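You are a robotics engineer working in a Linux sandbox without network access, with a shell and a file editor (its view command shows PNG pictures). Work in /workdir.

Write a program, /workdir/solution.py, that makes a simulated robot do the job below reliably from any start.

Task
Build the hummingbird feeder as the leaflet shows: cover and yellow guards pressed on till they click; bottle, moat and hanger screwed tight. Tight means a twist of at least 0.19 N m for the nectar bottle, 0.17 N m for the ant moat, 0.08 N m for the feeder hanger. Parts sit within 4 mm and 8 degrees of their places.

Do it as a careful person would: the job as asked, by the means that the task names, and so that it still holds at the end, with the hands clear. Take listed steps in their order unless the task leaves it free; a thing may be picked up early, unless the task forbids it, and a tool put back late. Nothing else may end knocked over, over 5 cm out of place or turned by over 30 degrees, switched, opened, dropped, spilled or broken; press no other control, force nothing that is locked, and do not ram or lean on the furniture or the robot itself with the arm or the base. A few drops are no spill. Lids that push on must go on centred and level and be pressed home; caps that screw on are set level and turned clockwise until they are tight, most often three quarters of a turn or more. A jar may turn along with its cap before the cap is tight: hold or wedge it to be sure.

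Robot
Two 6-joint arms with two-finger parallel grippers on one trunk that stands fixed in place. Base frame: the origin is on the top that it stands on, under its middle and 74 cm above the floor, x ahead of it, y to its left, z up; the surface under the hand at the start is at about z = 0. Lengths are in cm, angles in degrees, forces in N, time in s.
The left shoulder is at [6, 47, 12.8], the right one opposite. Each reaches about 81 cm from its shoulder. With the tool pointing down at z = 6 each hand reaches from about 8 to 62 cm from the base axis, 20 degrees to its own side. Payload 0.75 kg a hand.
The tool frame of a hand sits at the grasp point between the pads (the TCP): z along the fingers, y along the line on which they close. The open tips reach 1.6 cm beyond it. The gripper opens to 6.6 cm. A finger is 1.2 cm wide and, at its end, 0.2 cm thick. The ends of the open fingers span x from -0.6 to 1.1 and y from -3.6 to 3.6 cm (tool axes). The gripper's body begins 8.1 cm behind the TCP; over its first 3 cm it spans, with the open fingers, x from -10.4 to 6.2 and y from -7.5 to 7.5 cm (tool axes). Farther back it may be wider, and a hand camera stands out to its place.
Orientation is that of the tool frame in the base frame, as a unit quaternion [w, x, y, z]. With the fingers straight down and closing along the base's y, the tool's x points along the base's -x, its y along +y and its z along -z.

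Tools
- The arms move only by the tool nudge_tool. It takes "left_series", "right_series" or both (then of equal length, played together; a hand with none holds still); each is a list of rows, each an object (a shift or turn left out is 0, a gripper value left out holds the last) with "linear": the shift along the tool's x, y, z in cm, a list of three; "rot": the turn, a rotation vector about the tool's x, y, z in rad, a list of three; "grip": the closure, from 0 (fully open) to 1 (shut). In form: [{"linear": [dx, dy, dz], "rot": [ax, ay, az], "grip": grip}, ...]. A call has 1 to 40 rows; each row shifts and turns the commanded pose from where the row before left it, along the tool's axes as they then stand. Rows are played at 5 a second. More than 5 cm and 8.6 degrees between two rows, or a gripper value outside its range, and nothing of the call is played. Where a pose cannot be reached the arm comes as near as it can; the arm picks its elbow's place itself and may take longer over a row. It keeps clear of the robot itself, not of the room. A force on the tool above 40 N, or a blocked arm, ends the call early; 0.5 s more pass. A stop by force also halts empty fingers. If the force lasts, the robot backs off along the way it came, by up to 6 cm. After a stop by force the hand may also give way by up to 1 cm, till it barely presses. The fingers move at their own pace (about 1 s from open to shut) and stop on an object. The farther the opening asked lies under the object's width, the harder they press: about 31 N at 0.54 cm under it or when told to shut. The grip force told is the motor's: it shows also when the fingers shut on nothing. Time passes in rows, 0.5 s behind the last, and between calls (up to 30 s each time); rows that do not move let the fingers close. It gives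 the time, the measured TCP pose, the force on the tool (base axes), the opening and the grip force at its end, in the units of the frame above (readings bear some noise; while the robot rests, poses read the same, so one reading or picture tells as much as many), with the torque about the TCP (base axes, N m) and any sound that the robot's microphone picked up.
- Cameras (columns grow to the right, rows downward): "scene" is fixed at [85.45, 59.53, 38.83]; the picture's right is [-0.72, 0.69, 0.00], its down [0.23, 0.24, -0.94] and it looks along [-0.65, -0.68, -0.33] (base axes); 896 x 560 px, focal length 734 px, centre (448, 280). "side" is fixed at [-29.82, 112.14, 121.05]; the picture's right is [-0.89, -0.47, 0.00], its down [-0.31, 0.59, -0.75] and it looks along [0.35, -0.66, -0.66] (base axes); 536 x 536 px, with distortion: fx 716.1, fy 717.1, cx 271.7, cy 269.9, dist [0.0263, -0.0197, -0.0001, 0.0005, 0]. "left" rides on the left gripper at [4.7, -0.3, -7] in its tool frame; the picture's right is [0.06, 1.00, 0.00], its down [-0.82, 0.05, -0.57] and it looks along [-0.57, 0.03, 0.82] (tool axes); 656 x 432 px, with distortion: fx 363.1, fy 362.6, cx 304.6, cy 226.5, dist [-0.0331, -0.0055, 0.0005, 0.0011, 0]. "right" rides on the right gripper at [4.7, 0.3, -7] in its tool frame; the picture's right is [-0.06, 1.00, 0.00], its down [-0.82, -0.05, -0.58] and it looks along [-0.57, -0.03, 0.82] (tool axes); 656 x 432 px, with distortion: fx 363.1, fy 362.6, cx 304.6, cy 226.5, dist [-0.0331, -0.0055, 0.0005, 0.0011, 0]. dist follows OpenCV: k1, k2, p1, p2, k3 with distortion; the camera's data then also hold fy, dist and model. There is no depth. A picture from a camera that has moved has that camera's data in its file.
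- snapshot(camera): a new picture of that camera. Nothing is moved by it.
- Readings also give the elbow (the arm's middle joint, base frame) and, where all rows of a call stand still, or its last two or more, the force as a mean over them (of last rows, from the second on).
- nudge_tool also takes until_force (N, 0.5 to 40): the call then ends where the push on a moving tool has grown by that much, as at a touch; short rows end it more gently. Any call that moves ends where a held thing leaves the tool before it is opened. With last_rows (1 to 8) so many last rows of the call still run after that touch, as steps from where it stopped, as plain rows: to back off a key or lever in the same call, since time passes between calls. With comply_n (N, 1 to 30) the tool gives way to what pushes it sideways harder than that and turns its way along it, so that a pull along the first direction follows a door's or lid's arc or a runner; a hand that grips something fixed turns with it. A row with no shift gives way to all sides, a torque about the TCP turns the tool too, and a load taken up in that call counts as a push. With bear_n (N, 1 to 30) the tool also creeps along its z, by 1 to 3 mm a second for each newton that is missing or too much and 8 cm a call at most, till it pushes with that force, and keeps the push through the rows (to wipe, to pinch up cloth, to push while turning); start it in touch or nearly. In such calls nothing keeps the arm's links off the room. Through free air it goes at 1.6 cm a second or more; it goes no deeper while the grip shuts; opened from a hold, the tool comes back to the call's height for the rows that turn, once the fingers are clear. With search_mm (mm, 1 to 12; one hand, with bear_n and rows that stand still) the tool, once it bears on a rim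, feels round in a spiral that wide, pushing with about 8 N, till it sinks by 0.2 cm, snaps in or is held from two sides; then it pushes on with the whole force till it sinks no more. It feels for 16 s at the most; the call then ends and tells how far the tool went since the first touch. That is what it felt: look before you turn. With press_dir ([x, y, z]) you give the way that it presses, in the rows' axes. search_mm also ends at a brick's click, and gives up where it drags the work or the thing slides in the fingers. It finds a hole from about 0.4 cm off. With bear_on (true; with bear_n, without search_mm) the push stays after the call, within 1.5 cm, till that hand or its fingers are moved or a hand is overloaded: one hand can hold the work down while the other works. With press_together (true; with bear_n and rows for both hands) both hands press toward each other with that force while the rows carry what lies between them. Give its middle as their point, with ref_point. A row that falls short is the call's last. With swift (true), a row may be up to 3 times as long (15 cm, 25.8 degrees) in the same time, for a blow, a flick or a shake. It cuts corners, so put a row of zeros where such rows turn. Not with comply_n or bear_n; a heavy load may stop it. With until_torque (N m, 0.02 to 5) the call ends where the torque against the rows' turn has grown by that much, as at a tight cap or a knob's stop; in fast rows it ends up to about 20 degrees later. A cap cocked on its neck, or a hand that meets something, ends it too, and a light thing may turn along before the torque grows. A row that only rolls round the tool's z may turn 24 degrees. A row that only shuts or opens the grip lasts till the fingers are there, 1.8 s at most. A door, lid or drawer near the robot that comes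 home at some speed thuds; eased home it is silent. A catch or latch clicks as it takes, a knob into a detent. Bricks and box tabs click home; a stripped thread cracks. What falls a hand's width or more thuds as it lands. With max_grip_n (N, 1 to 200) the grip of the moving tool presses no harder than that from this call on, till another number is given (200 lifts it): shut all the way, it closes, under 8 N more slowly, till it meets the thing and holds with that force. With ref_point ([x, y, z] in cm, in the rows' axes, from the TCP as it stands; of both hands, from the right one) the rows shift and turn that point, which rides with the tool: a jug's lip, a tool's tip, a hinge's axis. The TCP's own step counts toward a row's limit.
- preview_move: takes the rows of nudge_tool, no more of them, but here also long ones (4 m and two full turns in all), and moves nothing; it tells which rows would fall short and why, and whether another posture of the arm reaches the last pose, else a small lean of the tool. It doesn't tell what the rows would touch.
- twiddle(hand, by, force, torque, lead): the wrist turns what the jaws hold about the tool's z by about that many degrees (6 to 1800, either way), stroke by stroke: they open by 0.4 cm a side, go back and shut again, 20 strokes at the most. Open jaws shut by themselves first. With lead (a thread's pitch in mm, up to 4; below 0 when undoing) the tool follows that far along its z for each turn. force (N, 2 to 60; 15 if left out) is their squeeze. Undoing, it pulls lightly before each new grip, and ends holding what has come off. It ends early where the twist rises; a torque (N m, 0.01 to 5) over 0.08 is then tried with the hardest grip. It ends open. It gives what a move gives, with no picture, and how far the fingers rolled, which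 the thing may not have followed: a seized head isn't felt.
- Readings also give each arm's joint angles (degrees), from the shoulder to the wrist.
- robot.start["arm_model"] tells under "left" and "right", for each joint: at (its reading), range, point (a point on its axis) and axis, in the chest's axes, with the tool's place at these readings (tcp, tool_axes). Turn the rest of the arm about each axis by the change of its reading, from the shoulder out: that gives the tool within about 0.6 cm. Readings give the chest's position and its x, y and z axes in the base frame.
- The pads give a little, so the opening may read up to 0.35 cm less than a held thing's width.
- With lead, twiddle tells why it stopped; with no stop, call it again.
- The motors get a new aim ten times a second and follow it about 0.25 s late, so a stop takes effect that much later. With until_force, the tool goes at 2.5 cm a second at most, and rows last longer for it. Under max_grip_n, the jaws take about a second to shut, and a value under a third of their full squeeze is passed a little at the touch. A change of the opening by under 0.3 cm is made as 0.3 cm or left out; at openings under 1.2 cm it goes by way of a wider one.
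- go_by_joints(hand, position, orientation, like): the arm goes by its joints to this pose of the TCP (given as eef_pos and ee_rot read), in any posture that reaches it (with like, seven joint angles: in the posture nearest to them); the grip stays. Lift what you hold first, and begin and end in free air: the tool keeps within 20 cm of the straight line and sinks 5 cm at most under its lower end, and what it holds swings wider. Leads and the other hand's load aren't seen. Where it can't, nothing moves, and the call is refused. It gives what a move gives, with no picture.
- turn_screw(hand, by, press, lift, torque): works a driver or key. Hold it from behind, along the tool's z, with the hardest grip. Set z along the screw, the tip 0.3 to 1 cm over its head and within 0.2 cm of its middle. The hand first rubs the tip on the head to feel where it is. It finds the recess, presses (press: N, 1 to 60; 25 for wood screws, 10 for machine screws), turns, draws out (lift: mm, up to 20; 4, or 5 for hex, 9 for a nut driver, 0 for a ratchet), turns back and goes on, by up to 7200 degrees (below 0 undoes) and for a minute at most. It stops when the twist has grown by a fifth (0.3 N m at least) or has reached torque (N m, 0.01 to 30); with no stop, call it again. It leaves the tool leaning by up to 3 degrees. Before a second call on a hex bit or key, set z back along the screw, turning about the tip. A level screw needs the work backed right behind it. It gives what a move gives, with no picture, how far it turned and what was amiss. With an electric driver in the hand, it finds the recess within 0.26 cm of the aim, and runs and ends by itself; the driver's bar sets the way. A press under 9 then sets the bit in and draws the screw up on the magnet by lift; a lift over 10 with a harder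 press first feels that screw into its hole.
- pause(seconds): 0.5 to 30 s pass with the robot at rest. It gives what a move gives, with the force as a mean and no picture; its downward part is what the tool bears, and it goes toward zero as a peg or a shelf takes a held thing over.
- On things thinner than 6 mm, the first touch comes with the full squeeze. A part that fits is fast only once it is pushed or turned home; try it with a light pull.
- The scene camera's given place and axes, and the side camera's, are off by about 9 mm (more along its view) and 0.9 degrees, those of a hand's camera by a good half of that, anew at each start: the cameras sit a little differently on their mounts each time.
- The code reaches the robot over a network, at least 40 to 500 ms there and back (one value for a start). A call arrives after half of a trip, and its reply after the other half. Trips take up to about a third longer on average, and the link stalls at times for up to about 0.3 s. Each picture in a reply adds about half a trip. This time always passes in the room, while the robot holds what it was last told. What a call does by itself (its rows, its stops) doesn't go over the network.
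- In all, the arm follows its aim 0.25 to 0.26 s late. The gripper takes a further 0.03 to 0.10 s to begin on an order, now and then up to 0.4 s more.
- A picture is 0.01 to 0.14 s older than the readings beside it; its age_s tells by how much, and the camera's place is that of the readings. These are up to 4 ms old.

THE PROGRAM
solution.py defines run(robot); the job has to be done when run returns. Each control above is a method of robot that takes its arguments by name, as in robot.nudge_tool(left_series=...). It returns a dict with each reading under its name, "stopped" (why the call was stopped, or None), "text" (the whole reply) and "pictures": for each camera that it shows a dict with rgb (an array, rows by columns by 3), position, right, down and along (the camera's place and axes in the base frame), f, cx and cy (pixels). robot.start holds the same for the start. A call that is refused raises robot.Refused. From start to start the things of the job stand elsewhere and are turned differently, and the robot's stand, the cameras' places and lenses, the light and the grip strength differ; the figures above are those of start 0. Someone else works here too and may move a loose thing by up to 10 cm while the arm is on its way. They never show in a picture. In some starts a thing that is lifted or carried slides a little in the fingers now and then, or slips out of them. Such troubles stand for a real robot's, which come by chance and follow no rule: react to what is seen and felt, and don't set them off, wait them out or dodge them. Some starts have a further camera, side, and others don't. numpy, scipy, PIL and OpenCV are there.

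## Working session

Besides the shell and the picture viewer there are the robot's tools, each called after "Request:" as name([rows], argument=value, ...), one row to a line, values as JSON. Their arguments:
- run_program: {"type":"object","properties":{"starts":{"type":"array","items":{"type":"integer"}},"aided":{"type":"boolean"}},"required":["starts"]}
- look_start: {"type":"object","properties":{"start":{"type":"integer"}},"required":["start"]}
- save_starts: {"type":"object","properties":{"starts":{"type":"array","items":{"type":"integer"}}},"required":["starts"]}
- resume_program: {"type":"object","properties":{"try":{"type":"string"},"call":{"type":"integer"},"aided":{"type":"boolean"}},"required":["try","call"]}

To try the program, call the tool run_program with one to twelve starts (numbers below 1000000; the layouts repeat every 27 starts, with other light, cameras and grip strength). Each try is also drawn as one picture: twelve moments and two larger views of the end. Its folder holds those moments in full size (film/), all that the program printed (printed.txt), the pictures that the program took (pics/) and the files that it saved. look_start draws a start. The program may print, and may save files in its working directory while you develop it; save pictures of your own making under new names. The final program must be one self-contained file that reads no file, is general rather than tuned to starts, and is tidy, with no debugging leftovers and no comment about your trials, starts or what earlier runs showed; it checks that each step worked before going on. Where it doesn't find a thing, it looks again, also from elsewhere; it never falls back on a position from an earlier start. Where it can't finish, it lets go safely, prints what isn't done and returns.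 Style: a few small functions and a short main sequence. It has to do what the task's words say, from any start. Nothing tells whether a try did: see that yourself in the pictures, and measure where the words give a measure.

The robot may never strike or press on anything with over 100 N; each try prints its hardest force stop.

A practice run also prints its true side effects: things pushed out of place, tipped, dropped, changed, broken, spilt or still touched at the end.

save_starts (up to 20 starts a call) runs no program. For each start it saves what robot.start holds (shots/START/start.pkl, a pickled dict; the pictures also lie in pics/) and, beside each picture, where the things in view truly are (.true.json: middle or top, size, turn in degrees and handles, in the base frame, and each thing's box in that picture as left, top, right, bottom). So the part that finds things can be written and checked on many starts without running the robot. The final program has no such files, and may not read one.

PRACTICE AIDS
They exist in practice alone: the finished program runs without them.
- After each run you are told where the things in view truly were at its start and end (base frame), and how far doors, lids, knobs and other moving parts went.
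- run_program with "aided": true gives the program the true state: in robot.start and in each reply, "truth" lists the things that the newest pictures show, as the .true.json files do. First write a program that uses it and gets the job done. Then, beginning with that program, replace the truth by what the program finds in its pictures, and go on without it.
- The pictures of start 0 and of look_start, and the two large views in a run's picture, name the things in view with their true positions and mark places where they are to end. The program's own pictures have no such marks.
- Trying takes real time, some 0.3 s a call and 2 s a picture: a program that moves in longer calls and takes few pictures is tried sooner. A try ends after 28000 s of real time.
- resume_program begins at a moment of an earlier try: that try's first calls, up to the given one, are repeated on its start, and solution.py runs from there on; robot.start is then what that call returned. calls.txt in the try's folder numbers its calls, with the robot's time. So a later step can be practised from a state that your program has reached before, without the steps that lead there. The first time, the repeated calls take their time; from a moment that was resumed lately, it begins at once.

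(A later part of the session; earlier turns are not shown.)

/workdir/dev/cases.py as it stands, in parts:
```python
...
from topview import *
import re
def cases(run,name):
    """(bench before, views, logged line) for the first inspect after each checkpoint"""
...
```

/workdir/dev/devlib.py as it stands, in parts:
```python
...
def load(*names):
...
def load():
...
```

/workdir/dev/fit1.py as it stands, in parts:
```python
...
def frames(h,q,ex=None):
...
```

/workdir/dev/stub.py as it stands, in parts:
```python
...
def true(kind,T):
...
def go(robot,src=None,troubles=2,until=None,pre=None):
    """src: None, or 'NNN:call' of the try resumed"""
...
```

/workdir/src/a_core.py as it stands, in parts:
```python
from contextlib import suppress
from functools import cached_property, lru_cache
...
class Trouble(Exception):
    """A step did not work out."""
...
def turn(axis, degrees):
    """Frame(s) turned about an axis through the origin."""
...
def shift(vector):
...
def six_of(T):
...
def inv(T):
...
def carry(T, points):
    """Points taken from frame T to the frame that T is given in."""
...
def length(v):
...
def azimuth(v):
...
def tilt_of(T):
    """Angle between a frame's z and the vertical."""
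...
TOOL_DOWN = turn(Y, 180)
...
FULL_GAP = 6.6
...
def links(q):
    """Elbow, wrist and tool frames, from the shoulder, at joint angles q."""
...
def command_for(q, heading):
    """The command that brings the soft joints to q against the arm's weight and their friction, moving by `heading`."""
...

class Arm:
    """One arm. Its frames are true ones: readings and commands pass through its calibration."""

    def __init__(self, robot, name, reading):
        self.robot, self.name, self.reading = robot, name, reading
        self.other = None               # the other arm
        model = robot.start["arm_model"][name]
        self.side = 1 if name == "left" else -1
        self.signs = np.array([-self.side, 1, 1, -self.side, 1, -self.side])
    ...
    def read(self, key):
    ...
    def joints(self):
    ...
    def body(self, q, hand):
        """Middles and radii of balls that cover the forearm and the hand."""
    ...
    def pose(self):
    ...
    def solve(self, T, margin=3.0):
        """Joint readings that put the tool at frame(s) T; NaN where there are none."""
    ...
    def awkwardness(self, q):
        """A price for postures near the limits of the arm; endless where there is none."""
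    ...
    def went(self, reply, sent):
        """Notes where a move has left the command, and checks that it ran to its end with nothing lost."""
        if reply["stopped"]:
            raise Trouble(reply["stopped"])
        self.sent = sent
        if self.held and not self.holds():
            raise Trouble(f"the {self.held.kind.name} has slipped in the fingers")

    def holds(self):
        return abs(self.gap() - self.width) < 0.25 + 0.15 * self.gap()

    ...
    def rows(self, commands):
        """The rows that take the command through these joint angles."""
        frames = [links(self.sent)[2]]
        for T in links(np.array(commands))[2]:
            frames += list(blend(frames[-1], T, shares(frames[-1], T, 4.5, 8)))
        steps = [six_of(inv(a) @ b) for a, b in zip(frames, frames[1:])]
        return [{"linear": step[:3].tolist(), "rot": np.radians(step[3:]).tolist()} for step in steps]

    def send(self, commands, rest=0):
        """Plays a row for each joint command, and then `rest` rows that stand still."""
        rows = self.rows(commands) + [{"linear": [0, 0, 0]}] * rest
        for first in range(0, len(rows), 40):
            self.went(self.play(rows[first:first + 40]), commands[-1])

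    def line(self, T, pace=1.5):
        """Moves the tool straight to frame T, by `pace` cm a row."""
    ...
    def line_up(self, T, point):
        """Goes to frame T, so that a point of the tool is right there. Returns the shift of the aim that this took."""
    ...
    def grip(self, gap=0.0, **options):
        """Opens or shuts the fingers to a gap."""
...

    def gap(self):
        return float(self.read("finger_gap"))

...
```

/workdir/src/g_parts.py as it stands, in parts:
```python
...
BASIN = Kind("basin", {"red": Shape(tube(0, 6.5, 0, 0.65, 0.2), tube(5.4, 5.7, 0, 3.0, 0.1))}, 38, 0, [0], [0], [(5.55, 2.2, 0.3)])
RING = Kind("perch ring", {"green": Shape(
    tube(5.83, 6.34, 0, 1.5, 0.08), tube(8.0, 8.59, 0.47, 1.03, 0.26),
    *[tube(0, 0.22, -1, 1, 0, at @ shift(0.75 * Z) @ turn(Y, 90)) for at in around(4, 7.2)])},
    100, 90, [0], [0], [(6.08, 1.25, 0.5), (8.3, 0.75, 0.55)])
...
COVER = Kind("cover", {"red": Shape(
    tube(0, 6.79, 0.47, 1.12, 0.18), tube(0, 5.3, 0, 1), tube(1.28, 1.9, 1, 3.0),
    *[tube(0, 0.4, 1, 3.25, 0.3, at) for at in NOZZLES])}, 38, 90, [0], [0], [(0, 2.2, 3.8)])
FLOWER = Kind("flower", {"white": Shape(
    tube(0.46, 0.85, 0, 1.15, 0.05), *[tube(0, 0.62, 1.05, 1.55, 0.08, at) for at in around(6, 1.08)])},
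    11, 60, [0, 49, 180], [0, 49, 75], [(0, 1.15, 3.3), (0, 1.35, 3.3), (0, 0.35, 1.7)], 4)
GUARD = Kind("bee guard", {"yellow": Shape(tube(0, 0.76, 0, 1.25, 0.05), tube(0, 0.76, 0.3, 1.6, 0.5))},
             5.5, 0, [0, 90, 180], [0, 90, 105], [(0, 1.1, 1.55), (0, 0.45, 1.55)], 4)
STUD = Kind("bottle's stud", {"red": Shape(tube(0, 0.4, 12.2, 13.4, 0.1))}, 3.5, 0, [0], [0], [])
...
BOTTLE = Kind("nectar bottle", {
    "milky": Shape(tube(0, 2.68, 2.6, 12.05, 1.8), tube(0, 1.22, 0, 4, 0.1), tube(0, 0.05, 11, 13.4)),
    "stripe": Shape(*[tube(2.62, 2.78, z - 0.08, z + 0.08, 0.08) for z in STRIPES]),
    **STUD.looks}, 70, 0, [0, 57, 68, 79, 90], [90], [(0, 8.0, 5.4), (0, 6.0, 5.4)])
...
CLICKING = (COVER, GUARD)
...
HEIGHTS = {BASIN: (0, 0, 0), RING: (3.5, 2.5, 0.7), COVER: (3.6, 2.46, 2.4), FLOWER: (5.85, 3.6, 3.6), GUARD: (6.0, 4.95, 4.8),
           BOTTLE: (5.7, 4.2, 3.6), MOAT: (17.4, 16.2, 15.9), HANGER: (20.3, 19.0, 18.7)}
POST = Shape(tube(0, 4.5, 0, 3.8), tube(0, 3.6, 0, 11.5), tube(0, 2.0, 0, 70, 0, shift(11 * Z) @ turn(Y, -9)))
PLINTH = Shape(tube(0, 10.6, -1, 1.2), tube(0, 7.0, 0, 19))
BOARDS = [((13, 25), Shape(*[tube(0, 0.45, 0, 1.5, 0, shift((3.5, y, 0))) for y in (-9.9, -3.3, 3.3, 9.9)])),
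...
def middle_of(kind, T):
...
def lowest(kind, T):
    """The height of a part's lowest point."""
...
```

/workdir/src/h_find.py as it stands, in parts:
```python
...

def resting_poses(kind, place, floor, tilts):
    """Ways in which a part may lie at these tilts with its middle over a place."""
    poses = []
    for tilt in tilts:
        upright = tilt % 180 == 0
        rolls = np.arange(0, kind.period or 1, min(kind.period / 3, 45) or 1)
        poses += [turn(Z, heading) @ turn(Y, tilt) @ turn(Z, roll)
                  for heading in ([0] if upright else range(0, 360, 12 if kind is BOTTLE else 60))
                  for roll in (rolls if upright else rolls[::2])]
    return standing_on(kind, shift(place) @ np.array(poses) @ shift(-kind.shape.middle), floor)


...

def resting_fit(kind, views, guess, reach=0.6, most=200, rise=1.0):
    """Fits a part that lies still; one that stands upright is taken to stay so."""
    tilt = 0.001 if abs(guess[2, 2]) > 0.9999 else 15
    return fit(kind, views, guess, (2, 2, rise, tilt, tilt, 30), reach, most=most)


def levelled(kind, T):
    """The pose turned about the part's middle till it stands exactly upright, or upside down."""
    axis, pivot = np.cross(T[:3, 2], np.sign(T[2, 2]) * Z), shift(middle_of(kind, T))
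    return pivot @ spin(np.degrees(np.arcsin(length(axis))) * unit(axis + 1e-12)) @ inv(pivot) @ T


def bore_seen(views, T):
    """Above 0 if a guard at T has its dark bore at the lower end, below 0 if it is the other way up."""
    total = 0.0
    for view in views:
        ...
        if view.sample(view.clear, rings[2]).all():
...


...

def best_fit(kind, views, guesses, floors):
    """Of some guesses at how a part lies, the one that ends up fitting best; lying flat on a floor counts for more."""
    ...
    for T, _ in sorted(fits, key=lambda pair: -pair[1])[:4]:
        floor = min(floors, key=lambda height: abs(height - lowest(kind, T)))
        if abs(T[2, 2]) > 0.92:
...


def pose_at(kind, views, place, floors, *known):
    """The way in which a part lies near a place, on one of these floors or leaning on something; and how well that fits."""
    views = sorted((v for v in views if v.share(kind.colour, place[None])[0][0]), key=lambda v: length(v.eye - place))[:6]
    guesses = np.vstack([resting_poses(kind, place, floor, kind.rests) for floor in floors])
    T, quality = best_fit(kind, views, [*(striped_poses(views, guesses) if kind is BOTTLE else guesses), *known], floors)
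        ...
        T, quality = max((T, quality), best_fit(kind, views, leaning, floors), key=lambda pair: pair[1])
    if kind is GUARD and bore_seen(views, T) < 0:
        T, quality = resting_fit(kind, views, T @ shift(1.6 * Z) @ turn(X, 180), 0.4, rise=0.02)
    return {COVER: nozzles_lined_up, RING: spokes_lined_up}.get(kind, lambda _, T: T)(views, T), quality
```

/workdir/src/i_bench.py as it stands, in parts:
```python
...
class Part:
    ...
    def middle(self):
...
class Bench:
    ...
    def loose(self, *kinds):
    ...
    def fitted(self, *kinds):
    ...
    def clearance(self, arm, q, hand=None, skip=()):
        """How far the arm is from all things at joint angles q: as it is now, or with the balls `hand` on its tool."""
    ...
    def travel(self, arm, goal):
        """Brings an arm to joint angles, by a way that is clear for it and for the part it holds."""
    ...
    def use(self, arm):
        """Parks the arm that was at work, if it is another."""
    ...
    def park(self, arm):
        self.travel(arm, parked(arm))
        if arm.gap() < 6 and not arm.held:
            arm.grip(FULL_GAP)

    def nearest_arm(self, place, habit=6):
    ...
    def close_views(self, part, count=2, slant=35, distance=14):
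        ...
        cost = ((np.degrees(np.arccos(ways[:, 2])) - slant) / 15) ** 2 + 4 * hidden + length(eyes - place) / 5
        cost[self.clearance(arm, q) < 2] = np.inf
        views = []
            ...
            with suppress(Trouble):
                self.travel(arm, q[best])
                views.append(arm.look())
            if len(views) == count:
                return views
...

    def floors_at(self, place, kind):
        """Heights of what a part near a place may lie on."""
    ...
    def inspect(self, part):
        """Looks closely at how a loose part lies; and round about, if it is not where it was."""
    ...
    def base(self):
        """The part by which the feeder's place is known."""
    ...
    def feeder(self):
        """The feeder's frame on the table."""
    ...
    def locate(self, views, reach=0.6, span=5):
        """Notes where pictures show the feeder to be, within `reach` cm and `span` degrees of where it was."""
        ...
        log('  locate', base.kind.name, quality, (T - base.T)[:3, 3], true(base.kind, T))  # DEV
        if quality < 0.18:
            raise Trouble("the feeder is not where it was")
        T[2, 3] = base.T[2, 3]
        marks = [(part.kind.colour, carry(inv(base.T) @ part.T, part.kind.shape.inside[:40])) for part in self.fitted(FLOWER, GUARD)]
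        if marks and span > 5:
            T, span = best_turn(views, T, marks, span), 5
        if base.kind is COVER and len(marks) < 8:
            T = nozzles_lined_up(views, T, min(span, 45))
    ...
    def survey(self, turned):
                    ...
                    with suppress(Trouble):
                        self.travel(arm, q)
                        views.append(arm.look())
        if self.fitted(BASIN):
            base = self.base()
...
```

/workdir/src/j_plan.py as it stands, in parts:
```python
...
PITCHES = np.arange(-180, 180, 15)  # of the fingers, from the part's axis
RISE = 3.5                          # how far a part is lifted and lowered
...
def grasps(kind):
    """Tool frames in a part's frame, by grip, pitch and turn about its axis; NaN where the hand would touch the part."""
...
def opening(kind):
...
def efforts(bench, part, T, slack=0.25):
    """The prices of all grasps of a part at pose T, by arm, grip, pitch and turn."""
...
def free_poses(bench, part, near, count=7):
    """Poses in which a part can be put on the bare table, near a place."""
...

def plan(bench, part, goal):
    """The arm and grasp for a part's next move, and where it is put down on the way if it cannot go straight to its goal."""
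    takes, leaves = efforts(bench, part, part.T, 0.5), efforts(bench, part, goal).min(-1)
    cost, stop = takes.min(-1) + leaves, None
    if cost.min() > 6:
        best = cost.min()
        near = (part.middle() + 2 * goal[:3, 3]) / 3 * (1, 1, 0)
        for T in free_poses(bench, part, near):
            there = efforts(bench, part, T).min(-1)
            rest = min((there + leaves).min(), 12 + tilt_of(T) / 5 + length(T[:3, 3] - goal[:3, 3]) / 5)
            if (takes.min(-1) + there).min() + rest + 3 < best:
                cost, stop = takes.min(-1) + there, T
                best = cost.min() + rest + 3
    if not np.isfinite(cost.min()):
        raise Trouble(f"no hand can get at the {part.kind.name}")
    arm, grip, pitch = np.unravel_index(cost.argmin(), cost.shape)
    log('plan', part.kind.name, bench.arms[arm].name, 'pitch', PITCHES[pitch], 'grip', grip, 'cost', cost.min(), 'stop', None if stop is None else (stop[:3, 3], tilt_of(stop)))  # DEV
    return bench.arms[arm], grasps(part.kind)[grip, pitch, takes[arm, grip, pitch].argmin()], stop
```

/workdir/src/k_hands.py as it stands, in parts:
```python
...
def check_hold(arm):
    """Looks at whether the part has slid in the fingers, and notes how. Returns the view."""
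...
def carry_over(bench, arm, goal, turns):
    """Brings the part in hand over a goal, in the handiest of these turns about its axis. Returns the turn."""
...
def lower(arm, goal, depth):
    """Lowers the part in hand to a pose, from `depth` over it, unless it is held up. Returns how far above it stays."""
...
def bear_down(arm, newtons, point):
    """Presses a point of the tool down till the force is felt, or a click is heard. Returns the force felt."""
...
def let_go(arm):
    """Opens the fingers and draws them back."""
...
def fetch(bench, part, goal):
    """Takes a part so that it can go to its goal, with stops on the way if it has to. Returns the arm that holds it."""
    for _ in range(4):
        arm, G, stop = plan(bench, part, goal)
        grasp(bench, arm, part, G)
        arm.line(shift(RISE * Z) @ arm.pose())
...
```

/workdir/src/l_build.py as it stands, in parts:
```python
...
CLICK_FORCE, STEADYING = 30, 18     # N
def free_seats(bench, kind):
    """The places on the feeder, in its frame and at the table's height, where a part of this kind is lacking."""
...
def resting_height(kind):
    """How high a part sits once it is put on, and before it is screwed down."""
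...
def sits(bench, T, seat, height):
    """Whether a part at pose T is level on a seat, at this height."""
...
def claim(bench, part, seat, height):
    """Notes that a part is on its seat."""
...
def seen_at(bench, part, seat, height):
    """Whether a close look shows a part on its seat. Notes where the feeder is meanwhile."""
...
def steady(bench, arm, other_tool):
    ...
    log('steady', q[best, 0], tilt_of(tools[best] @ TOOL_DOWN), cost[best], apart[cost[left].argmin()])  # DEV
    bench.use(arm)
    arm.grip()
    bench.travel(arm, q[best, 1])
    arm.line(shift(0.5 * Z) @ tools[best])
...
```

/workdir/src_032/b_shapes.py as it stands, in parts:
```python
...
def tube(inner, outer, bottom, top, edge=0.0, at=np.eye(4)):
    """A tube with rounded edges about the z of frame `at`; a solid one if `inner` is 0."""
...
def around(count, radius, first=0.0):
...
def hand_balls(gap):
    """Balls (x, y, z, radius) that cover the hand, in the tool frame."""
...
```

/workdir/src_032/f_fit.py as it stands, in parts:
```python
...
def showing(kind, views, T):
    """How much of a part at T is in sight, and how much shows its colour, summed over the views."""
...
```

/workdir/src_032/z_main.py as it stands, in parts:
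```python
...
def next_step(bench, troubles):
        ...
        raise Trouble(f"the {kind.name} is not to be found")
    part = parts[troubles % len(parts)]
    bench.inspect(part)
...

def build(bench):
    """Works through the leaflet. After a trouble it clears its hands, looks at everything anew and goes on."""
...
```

```bash
cd /workdir; cp -r src src_033; cat > /tmp/ed.py <<'E'
def sub(f,a,b,n=1):
    p='/workdir/src/'+f; s=open(p).read(); assert s.count(a)>=1 and (n==0 or s.count(a)==n),(f,a,s.count(a)); open(p,'w').write(s.replace(a,b))
def between(f,a,z,b):
    p='/workdir/src/'+f; s=open(p).read(); i=s.index(a); j=s.index(z,i) if z else len(s); open(p,'w').write(s[:i]+b+s[j:])
E
cat > /tmp/e1.py <<'E'
from ed import *
sub('a_core.py','from contextlib import suppress','import re\nfrom contextlib import suppress')
sub('a_core.py','''        self.sent = sent
        if self.held''','''        self.sent = sent
        if any(float(cm) > 0.3 for cm in re.findall(r"short by ([\\d.]+) cm", reply["text"])):
            self.sent = command_for(self.joints(), 0)
            self.barred.append(self.joints())
            raise Trouble(f"the {self.name} arm falls short")
        if self.held''')
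sub('a_core.py','''    def send(self''','''    def reaches(self, T):
        """Whether the tool can be at frame T without meeting the robot's own body."""
        step = six_of(inv(links(self.sent)[2]) @ links(command_for(self.solve(T), 0))[2])
        return "no clear posture" not in self.robot.preview_move(**{self.name + "_series": [row_for(step)]})["text"]

    def send(self''')
sub('a_core.py','''        steps = [six_of(inv(a) @ b) for a, b in zip(frames, frames[1:])]
        return [{"linear": step[:3].tolist(), "rot": np.radians(step[3:]).tolist()} for step in steps]
''','''        return [row_for(six_of(inv(a) @ b)) for a, b in zip(frames, frames[1:])]
''')
sub('a_core.py','''class Arm:''','''def row_for(step):
    return {"linear": step[:3].tolist(), "rot": np.radians(step[3:]).tolist()}


class Arm:''')
sub('a_core.py','''    def gap(self):''','''    def open(self, gap=FULL_GAP):
        """Brings the fingers to a gap, if they are empty and not there yet."""
        if not self.held and abs(self.gap() - gap) > 0.3:
            self.grip(gap)

    def gap(self):''')
sub('g_parts.py','tube(0, 10.6, -1, 1.2)','tube(0, 10.8, -2, 6.8, 1.4)')
sub('i_bench.py','''        if arm.gap() < 6 and not arm.held:
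            arm.grip(FULL_GAP)
''','''        arm.open()
''')
sub('i_bench.py','cost[self.clearance(arm, q) < 2] = np.inf','cost[self.clearance(arm, q, hand_balls(FULL_GAP)) < 2] = np.inf')
sub('i_bench.py','''                self.travel(arm, q[best])
''','''                self.travel(arm, q[best])
                arm.open()
''')
sub('i_bench.py','''                        self.travel(arm, q)
''','''                        self.travel(arm, q)
                        arm.open()
''')
sub('i_bench.py','''        if quality < 0.18:
            raise Trouble("the feeder is not where it was")
''','''        if quality < 0.18:
            seen, shown = showing(base.kind, views, base.T)
            log('   weak', seen, shown)  # DEV
            if len(views) == 1 and shown > 0.7 * seen - 0.03:     # too little is in sight, and that agrees
                return
            raise Trouble("the feeder is not where it was")
''')
between('h_find.py','def resting_fit','def levelled','''def resting_fit(kind, views, guess, reach=0.6, most=200, rise=1.0):
    """Fits a part that lies still; one that stands upright is taken to stay so. The bottle's ends are told by its stud."""
    tilt = 0.001 if abs(guess[2, 2]) > 0.9999 else 15
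    T, quality = fit(kind, views, guess, (2, 2, rise, tilt, tilt, 30), reach, most=most)
    if kind is BOTTLE:
        seen, shown = showing(STUD, views, T)
        quality *= min(0.5 + (shown + 0.02) / (seen + 0.02), 1)
    return T, quality


''')
sub('h_find.py','''range(0, 360, 12 if kind is BOTTLE else 60)''','''range(0, 360, step)''')
sub('h_find.py','def resting_poses(kind, place, floor, tilts):','def resting_poses(kind, place, floor, tilts, step=60):')
sub('h_find.py','resting_poses(kind, place, floor, kind.rests) for','resting_poses(kind, place, floor, kind.rests, 12 if kind is BOTTLE else 60) for')
sub('h_find.py','''    if kind is GUARD and bore_seen(views, T) < 0:
        T, quality = resting_fit(kind, views, T @ shift(1.6 * Z) @ turn(X, 180), 0.4, rise=0.02)
''','''    if kind is GUARD:
        T, quality = guard_pose(views, T, quality, floor_under(kind, T, floors))
''')
sub('h_find.py','floor = min(floors, key=lambda height: abs(height - lowest(kind, T)))','floor = floor_under(kind, T, floors)')
sub('h_find.py','''def best_fit(''','''def floor_under(kind, T, floors):
    return min(floors, key=lambda height: abs(height - lowest(kind, T)))


def guard_pose(views, T, quality, floor):
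    """A guard is nearly a ball: with its middle found, each way in which it can lie flat is tried."""
    flat = [fit(GUARD, views, guess, (2, 2, 0.05, 0.001, 0.001, 30), 0.5, 60)
            for guess in resting_poses(GUARD, middle_of(GUARD, T), floor, GUARD.rests, 30)]
    return max([(T, 0.9 * quality), *flat], key=lambda pair: pair[1] + BORE * bore_seen(views, pair[0]))


def best_fit(''')
sub('h_find.py','def bore_seen','BORE = 0.5\n\n\ndef bore_seen')
between('j_plan.py','def plan(',None,'''def plan(bench, part, goal):
    """Arms and grasps for a part's next move, best first; and where it is put down if it cannot go straight to its goal."""
    takes, leaves = efforts(bench, part, part.T, 0.5), efforts(bench, part, goal).min(-1)
    cost, stop = takes + leaves[..., None], None
    if cost.min() > 6:
        best = cost.min()
        near = (part.middle() + 2 * goal[:3, 3]) / 3 * (1, 1, 0)
        for T in free_poses(bench, part, near):
            there = efforts(bench, part, T).min(-1)
            rest = 3 + min((there + leaves).min(), 12 + tilt_of(T) / 5 + length(T[:3, 3] - goal[:3, 3]) / 5)
            if (takes + there[..., None]).min() + rest < best:
                cost, stop = takes + there[..., None], T
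                best = cost.min() + rest
    order = np.argwhere(np.isfinite(cost))[np.argsort(cost[np.isfinite(cost)])][:60]
    log('plan', part.kind.name, [(bench.arms[a].name, 'grip', int(g), 'pitch', int(PITCHES[p])) for a, g, p, _ in order[:1]], 'cost', cost.min(), 'stop', None if stop is None else (stop[:3, 3], int(tilt_of(stop))))  # DEV
    return [(bench.arms[arm], grasps(part.kind)[tuple(index)]) for arm, *index in order], stop


def first_in_reach(bench, part, choices):
    """The first arm and grasp that the robot's own body leaves room for. The fingers are opened for it."""
    for arm, G in choices:
        bench.use(arm)
        arm.open(opening(part.kind))
        if arm.reaches(part.T @ G @ shift(0.2 * Z)):
            return arm, G
        log('  out of reach')  # DEV
    raise Trouble(f"no hand can get at the {part.kind.name}")
''')
sub('k_hands.py','''    bench.use(arm)
    arm.grip(opening(part.kind))
''','')
sub('k_hands.py','''        arm, G, stop = plan(bench, part, goal)
''','''        choices, stop = plan(bench, part, goal)
        arm, G = first_in_reach(bench, part, choices)
''')
between('l_build.py','ASIDE =','SWEPT =','''# Where a part is tried, round about its place; x points away from the shoulder.
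ASIDE = np.vstack([np.zeros(3), around(6, 0.28)[[3, 0, 2, 5, 1, 4], :3, 3], around(6, 0.5, 30)[:, :3, 3]]) - 0.07 * X
TIP = np.array([0.35, 0, 1.6])      # the end of the shut fingers


def ease_on(bench, arm, seat):
    """Lowers the part in hand onto its seat, trying round about if it lands on the rim. Returns the command before any push."""
    kind, (start, rest, _) = arm.held.kind, HEIGHTS[arm.held.kind]
    way = carry_over(bench, arm, bench.feeder() @ seat @ shift(rest * Z), np.arange(0, 360, 90 if kind is COVER else 15))
    for aside in carry(turn(Z, azimuth((bench.feeder() - arm.shoulder)[:3, 3])), ASIDE):
        view, clicks = check_hold(arm), arm.clicks
        if kind in (RING, FLOWER, GUARD):
            bench.locate([view])
        goal = shift(aside) @ bench.feeder() @ seat @ shift(rest * Z) @ way
        log('  goal', true(bench.base().kind, bench.base().T))  # DEV
        left, eased = lower(arm, goal, start - rest), arm.sent
        if left < 0.4 and kind is not RING and arm.clicks == clicks:
            bear_down(arm, 8 if kind is COVER else 4, arm.hold[:3, 3])
        over = (arm.pose() @ arm.hold)[2, 3] - rest
        if over < -0.9:
            raise Trouble(f"the {kind.name} does not meet its seat")
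        if over < (0.12 if kind is COVER and arm.clicks == clicks else 0.4):
            return eased
        arm.line(shift(RISE * Z) @ goal @ inv(arm.hold))
    raise Trouble(f"the {kind.name} does not go on")


def press_by_tips(bench, part):
    """Presses a part straight down with the fingertips. Returns whether it has clicked, or was as deep as it goes."""
    gap, top = (2.9 if part.kind is COVER else 0.0), {COVER: 3.0, GUARD: 1.6}[part.kind]
    arm = bench.nearest_arm(part.middle(), 0)
    tools = shift(part.T[:3, 3] + top * Z) @ turn(Z, np.arange(0, 360, 15)) @ TOOL_DOWN @ shift(-TIP)
    tool, clicks = tools[arm.awkwardness(arm.solve(tools)).argmin()], arm.clicks
    if np.isnan(arm.solve(shift(np.outer([0, RISE], Z)) @ tool)).any():
        return False
    bench.use(arm)
    bench.travel(arm, arm.solve(shift(RISE * Z) @ tool))
    arm.grip(gap)
    arm.line(arm.line_up(shift(0.8 * Z) @ tool, TIP) @ tool, 0.3)
    bear_down(arm, CLICK_FORCE + 4, TIP)
    over = carry(arm.pose(), TIP[None])[0, 2] - top - HEIGHTS[part.kind][2]
    log('  tips', over, arm.clicks - clicks)  # DEV
    arm.line(shift(RISE * Z) @ tool)
    return arm.clicks > clicks or abs(over) < 0.12


def settle(bench, part, seat):
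    """Looks at whether a part sits on its seat, and presses it home if it has yet to click. Returns whether it is fitted."""
    height = resting_height(part.kind)
    if seen_at(bench, part, seat, height) and (part.fitted or part.kind not in CLICKING or press_by_tips(bench, part)):
        claim(bench, part, seat, height)
    return part.fitted


def put_on(bench, part, seat):
    """Brings a loose part to its seat, and presses it home if it is one that clicks."""
    kind, rest, height = part.kind, HEIGHTS[part.kind][1], resting_height(part.kind)
    arm = fetch(bench, part, bench.feeder() @ seat @ shift(rest * Z))
    clicks = arm.clicks
    try:
        eased = ease_on(bench, arm, seat)
        if kind in CLICKING and arm.clicks == clicks:
            bear_down(arm, CLICK_FORCE, arm.hold[:3, 3])
    finally:
        part.T = arm.pose() @ arm.hold
        log('  left at', part.T[2, 3], arm.clicks - clicks)  # DEV
        if kind in CLICKING and arm.clicks > clicks and part.T[2, 3] < rest + 0.4:
            claim(bench, part, seat, height)
    arm.send([eased])
    let_go(arm)
    part.T = shift((height - part.T[2, 3]) * Z) @ part.T
    if not settle(bench, part, seat):
        raise Trouble(f"the {kind.name} does not sit right")


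''')
between('z_main.py','    part = parts[troubles','def build','''    parts = [part for part in parts if lowest(kind, part.T) > 2.2] or parts     # first any that is on the feeder
    part = parts[troubles % len(parts)]
    bench.inspect(part)
    if kind is BASIN:
        part.fitted = True
        return
    seat = min(free_seats(bench, kind), key=lambda seat: length((bench.feeder() @ seat - part.T)[:3, 3]))
    if not (sits(bench, part.T, seat, resting_height(kind)) and settle(bench, part, seat)):
        put_on(bench, part, seat)


''')
E
cd /tmp && python3 e1.py && cd /workdir && cat > /tmp/t.py <<'E'
import sys; sys.path.insert(0,'/workdir/dev')
from cases import *
D=pickle.load(open('/tmp/guards.pkl','rb'))
for run,t,pl,vs,l in D:
    if t==0 and run[-1] not in '03': continue
    floor=0.7 if pl[2]>1.2 else 0; s=''
    T,q=pose_at(GUARD,vs,pl+(.6,.5,1),[floor])
    F=fit(GUARD,vs,T@shift(1.6*Z)@turn(X,180),(2,2,.05,.001,.001,30),.5,60)
    print(run[-2:],t,'%.2f t%d h%d bore %.2f | flipped %.2f %.2f'%(q,round(tilt_of(T)),azimuth(T[:3,2]),bore_seen(vs,T),F[1],bore_seen(vs,F[0])))
for run in sorted(os.path.basename(r) for r in glob.glob('runs/033_start*')):
    for B,vs,l in cases(run,'nectar'):
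        p=B.loose(BOTTLE)[0]; pl=p.middle(); T,q=pose_at(BOTTLE,vs,pl,B.floors_at(pl,BOTTLE))
        tr=np.array(re.search(r'at \[(.*?)\]',l)[1].split(),float)-np.array(re.search(r'ERR \[(.*?)\]',l)[1].split(),float)
        F=resting_fit(BOTTLE,vs,T@shift(14.84*Z)@turn(X,180),.4)
        print(run[-2:],'%.2f'%q,middle_of(BOTTLE,T)-tr,int(tilt_of(T)),'flipped %.2f'%F[1])
E
python3 /tmp/t.py
```

```text
30 0 1.00 t0 h-82 bore 0.25 | flipped 0.71 -0.17
33 0 0.97 t0 h3 bore 0.38 | flipped 0.56 -0.30
33 180 0.93 t180 h-167 bore 0.45 | flipped 0.58 -0.24
33 180 0.93 t180 h-167 bore 0.45 | flipped 0.58 -0.24
33 180 0.93 t180 h-167 bore 0.45 | flipped 0.58 -0.24
33 180 0.93 t180 h-167 bore 0.45 | flipped 0.58 -0.24
33 180 0.93 t180 h-167 bore 0.45 | flipped 0.58 -0.24
33 0 0.97 t0 h-11 bore 0.38 | flipped 0.64 -0.29
33 180 0.94 t180 h-115 bore 0.44 | flipped 0.65 -0.20
33 90 0.97 t90 h-164 bore -0.01 | flipped 0.83 -0.01
33 90 1.04 t90 h91 bore -0.01 | flipped 0.82 -0.00
33 90 0.91 t90 h45 bore 0.09 | flipped 0.67 0.03
40 0 1.03 t0 h12 bore 0.27 | flipped 0.68 -0.25
41 90 1.05 t90 h-179 bore 0.02 | flipped 0.95 -0.01
43 0 0.95 t0 h-8 bore 0.16 | flipped 0.93 -0.12
27 0.76 [-0.14 -0.36  0.11] 90 flipped 0.34
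32 0.56 [0.25 0.37 0.08] 89 flipped 0.37
33 0.40 [-0.6  -0.06  0.01] 0 flipped 0.11
40 0.70 [ 0.55  0.03 -0.06] 89 flipped 0.30
41 0.56 [-0.33  0.23 -0.03] 89 flipped 0.30
42 0.88 [ 0.12 -0.19 -0.02] 0 flipped 0.26
43 0.67 [ 0.33 -0.09  0.06] 89 flipped 0.39
44 0.56 [-0.2   0.1   0.03] 90 flipped 0.39
45 0.75 [0.44 0.19 0.05] 89 flipped 0.34
46 0.74 [0.29 0.54 0.03] 83 flipped 0.29
```

```bash
cd /workdir; cat > /tmp/e.py <<'E'
from ed import *
sub('h_find.py','BORE = 0.5\n\n\n',''); sub('h_find.py','BORE * bore','0.5 * bore')
E
(cd /tmp; python3 e.py); cat > tools/build.py <<'E'
"""Joins src/ into one file, without the development lines."""
import glob,sys,re,ast
head='''"""Builds the hummingbird feeder.

The hand cameras look over the table, and the arms are calibrated on its grain. Each part is then found by fitting
its shape to the outlines of its colour, taken, eased onto its seat, pressed till it clicks or screwed till it is
tight, and looked at again. After any trouble the hands are cleared and the whole table is looked over anew.
"""
'''
parts=[''.join(l for l in open(f) if not l.rstrip().endswith('# DEV')).strip('\n') for f in sorted(glob.glob('/workdir/src/[a-z]_*.py'))]
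text=head+'\n\n\n'.join(parts)+'\n'; tree=ast.parse(text)
names=[n.id for n in ast.walk(tree) if isinstance(n,ast.Name)]+[n.attr for n in ast.walk(tree) if isinstance(n,ast.Attribute)]
assert not {'log','true','dump','probe','checkpoint'}&{n.id for n in ast.walk(tree) if isinstance(n,ast.Name)}
defs=[n.name for n in ast.walk(tree) if isinstance(n,(ast.FunctionDef,ast.ClassDef))]
print('unused',[d for d in defs if d not in names and not d.startswith('__') and d!='run'],[t.id for n in tree.body if isinstance(n,ast.Assign) for t in ast.walk(n.targets[0]) if isinstance(t,ast.Name) and names.count(t.id)<2])
for f in ast.walk(tree):
    if isinstance(f,ast.FunctionDef):
        st={n.id for n in ast.walk(f) if isinstance(n,ast.Name) and isinstance(n.ctx,ast.Store)}|{a.arg for a in f.args.args}; ld={n.id for n in ast.walk(f) if isinstance(n,ast.Name) and isinstance(n.ctx,ast.Load)}
        if st-ld-{'_','self'}: print(' unused in',f.name,st-ld-{'_','self'})
import builtins
known=set(dir(builtins))|set(defs)|{n.id for n in ast.walk(tree) if isinstance(n,ast.Name) and isinstance(n.ctx,ast.Store)}|{n.arg for n in ast.walk(tree) if isinstance(n,ast.arg)}|{(a.asname or a.name) for n in ast.walk(tree) if isinstance(n,(ast.Import,ast.ImportFrom)) for a in n.names}|{n.name for n in ast.walk(tree) if isinstance(n,ast.ExceptHandler)}
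print('undefined',{n.id for n in ast.walk(tree) if isinstance(n,ast.Name)}-known,'lines',text.count('\n'),'longest',max(map(len,text.split('\n'))))
open(sys.argv[1] if sys.argv[1:] else '/workdir/solution.py','w').write(text)
E
python3 tools/build.py /tmp/built.py; cat > dev/stub_solution.py <<'E'
import sys; sys.path.insert(0,'/workdir/dev')
from stub import *
def run(robot):
    go(robot,troubles=6)
E
cp dev/stub_solution.py solution.py
```

```text
unused [] []
 unused in check_hold {'likeness'}
undefined set() lines 1692 longest 135
```

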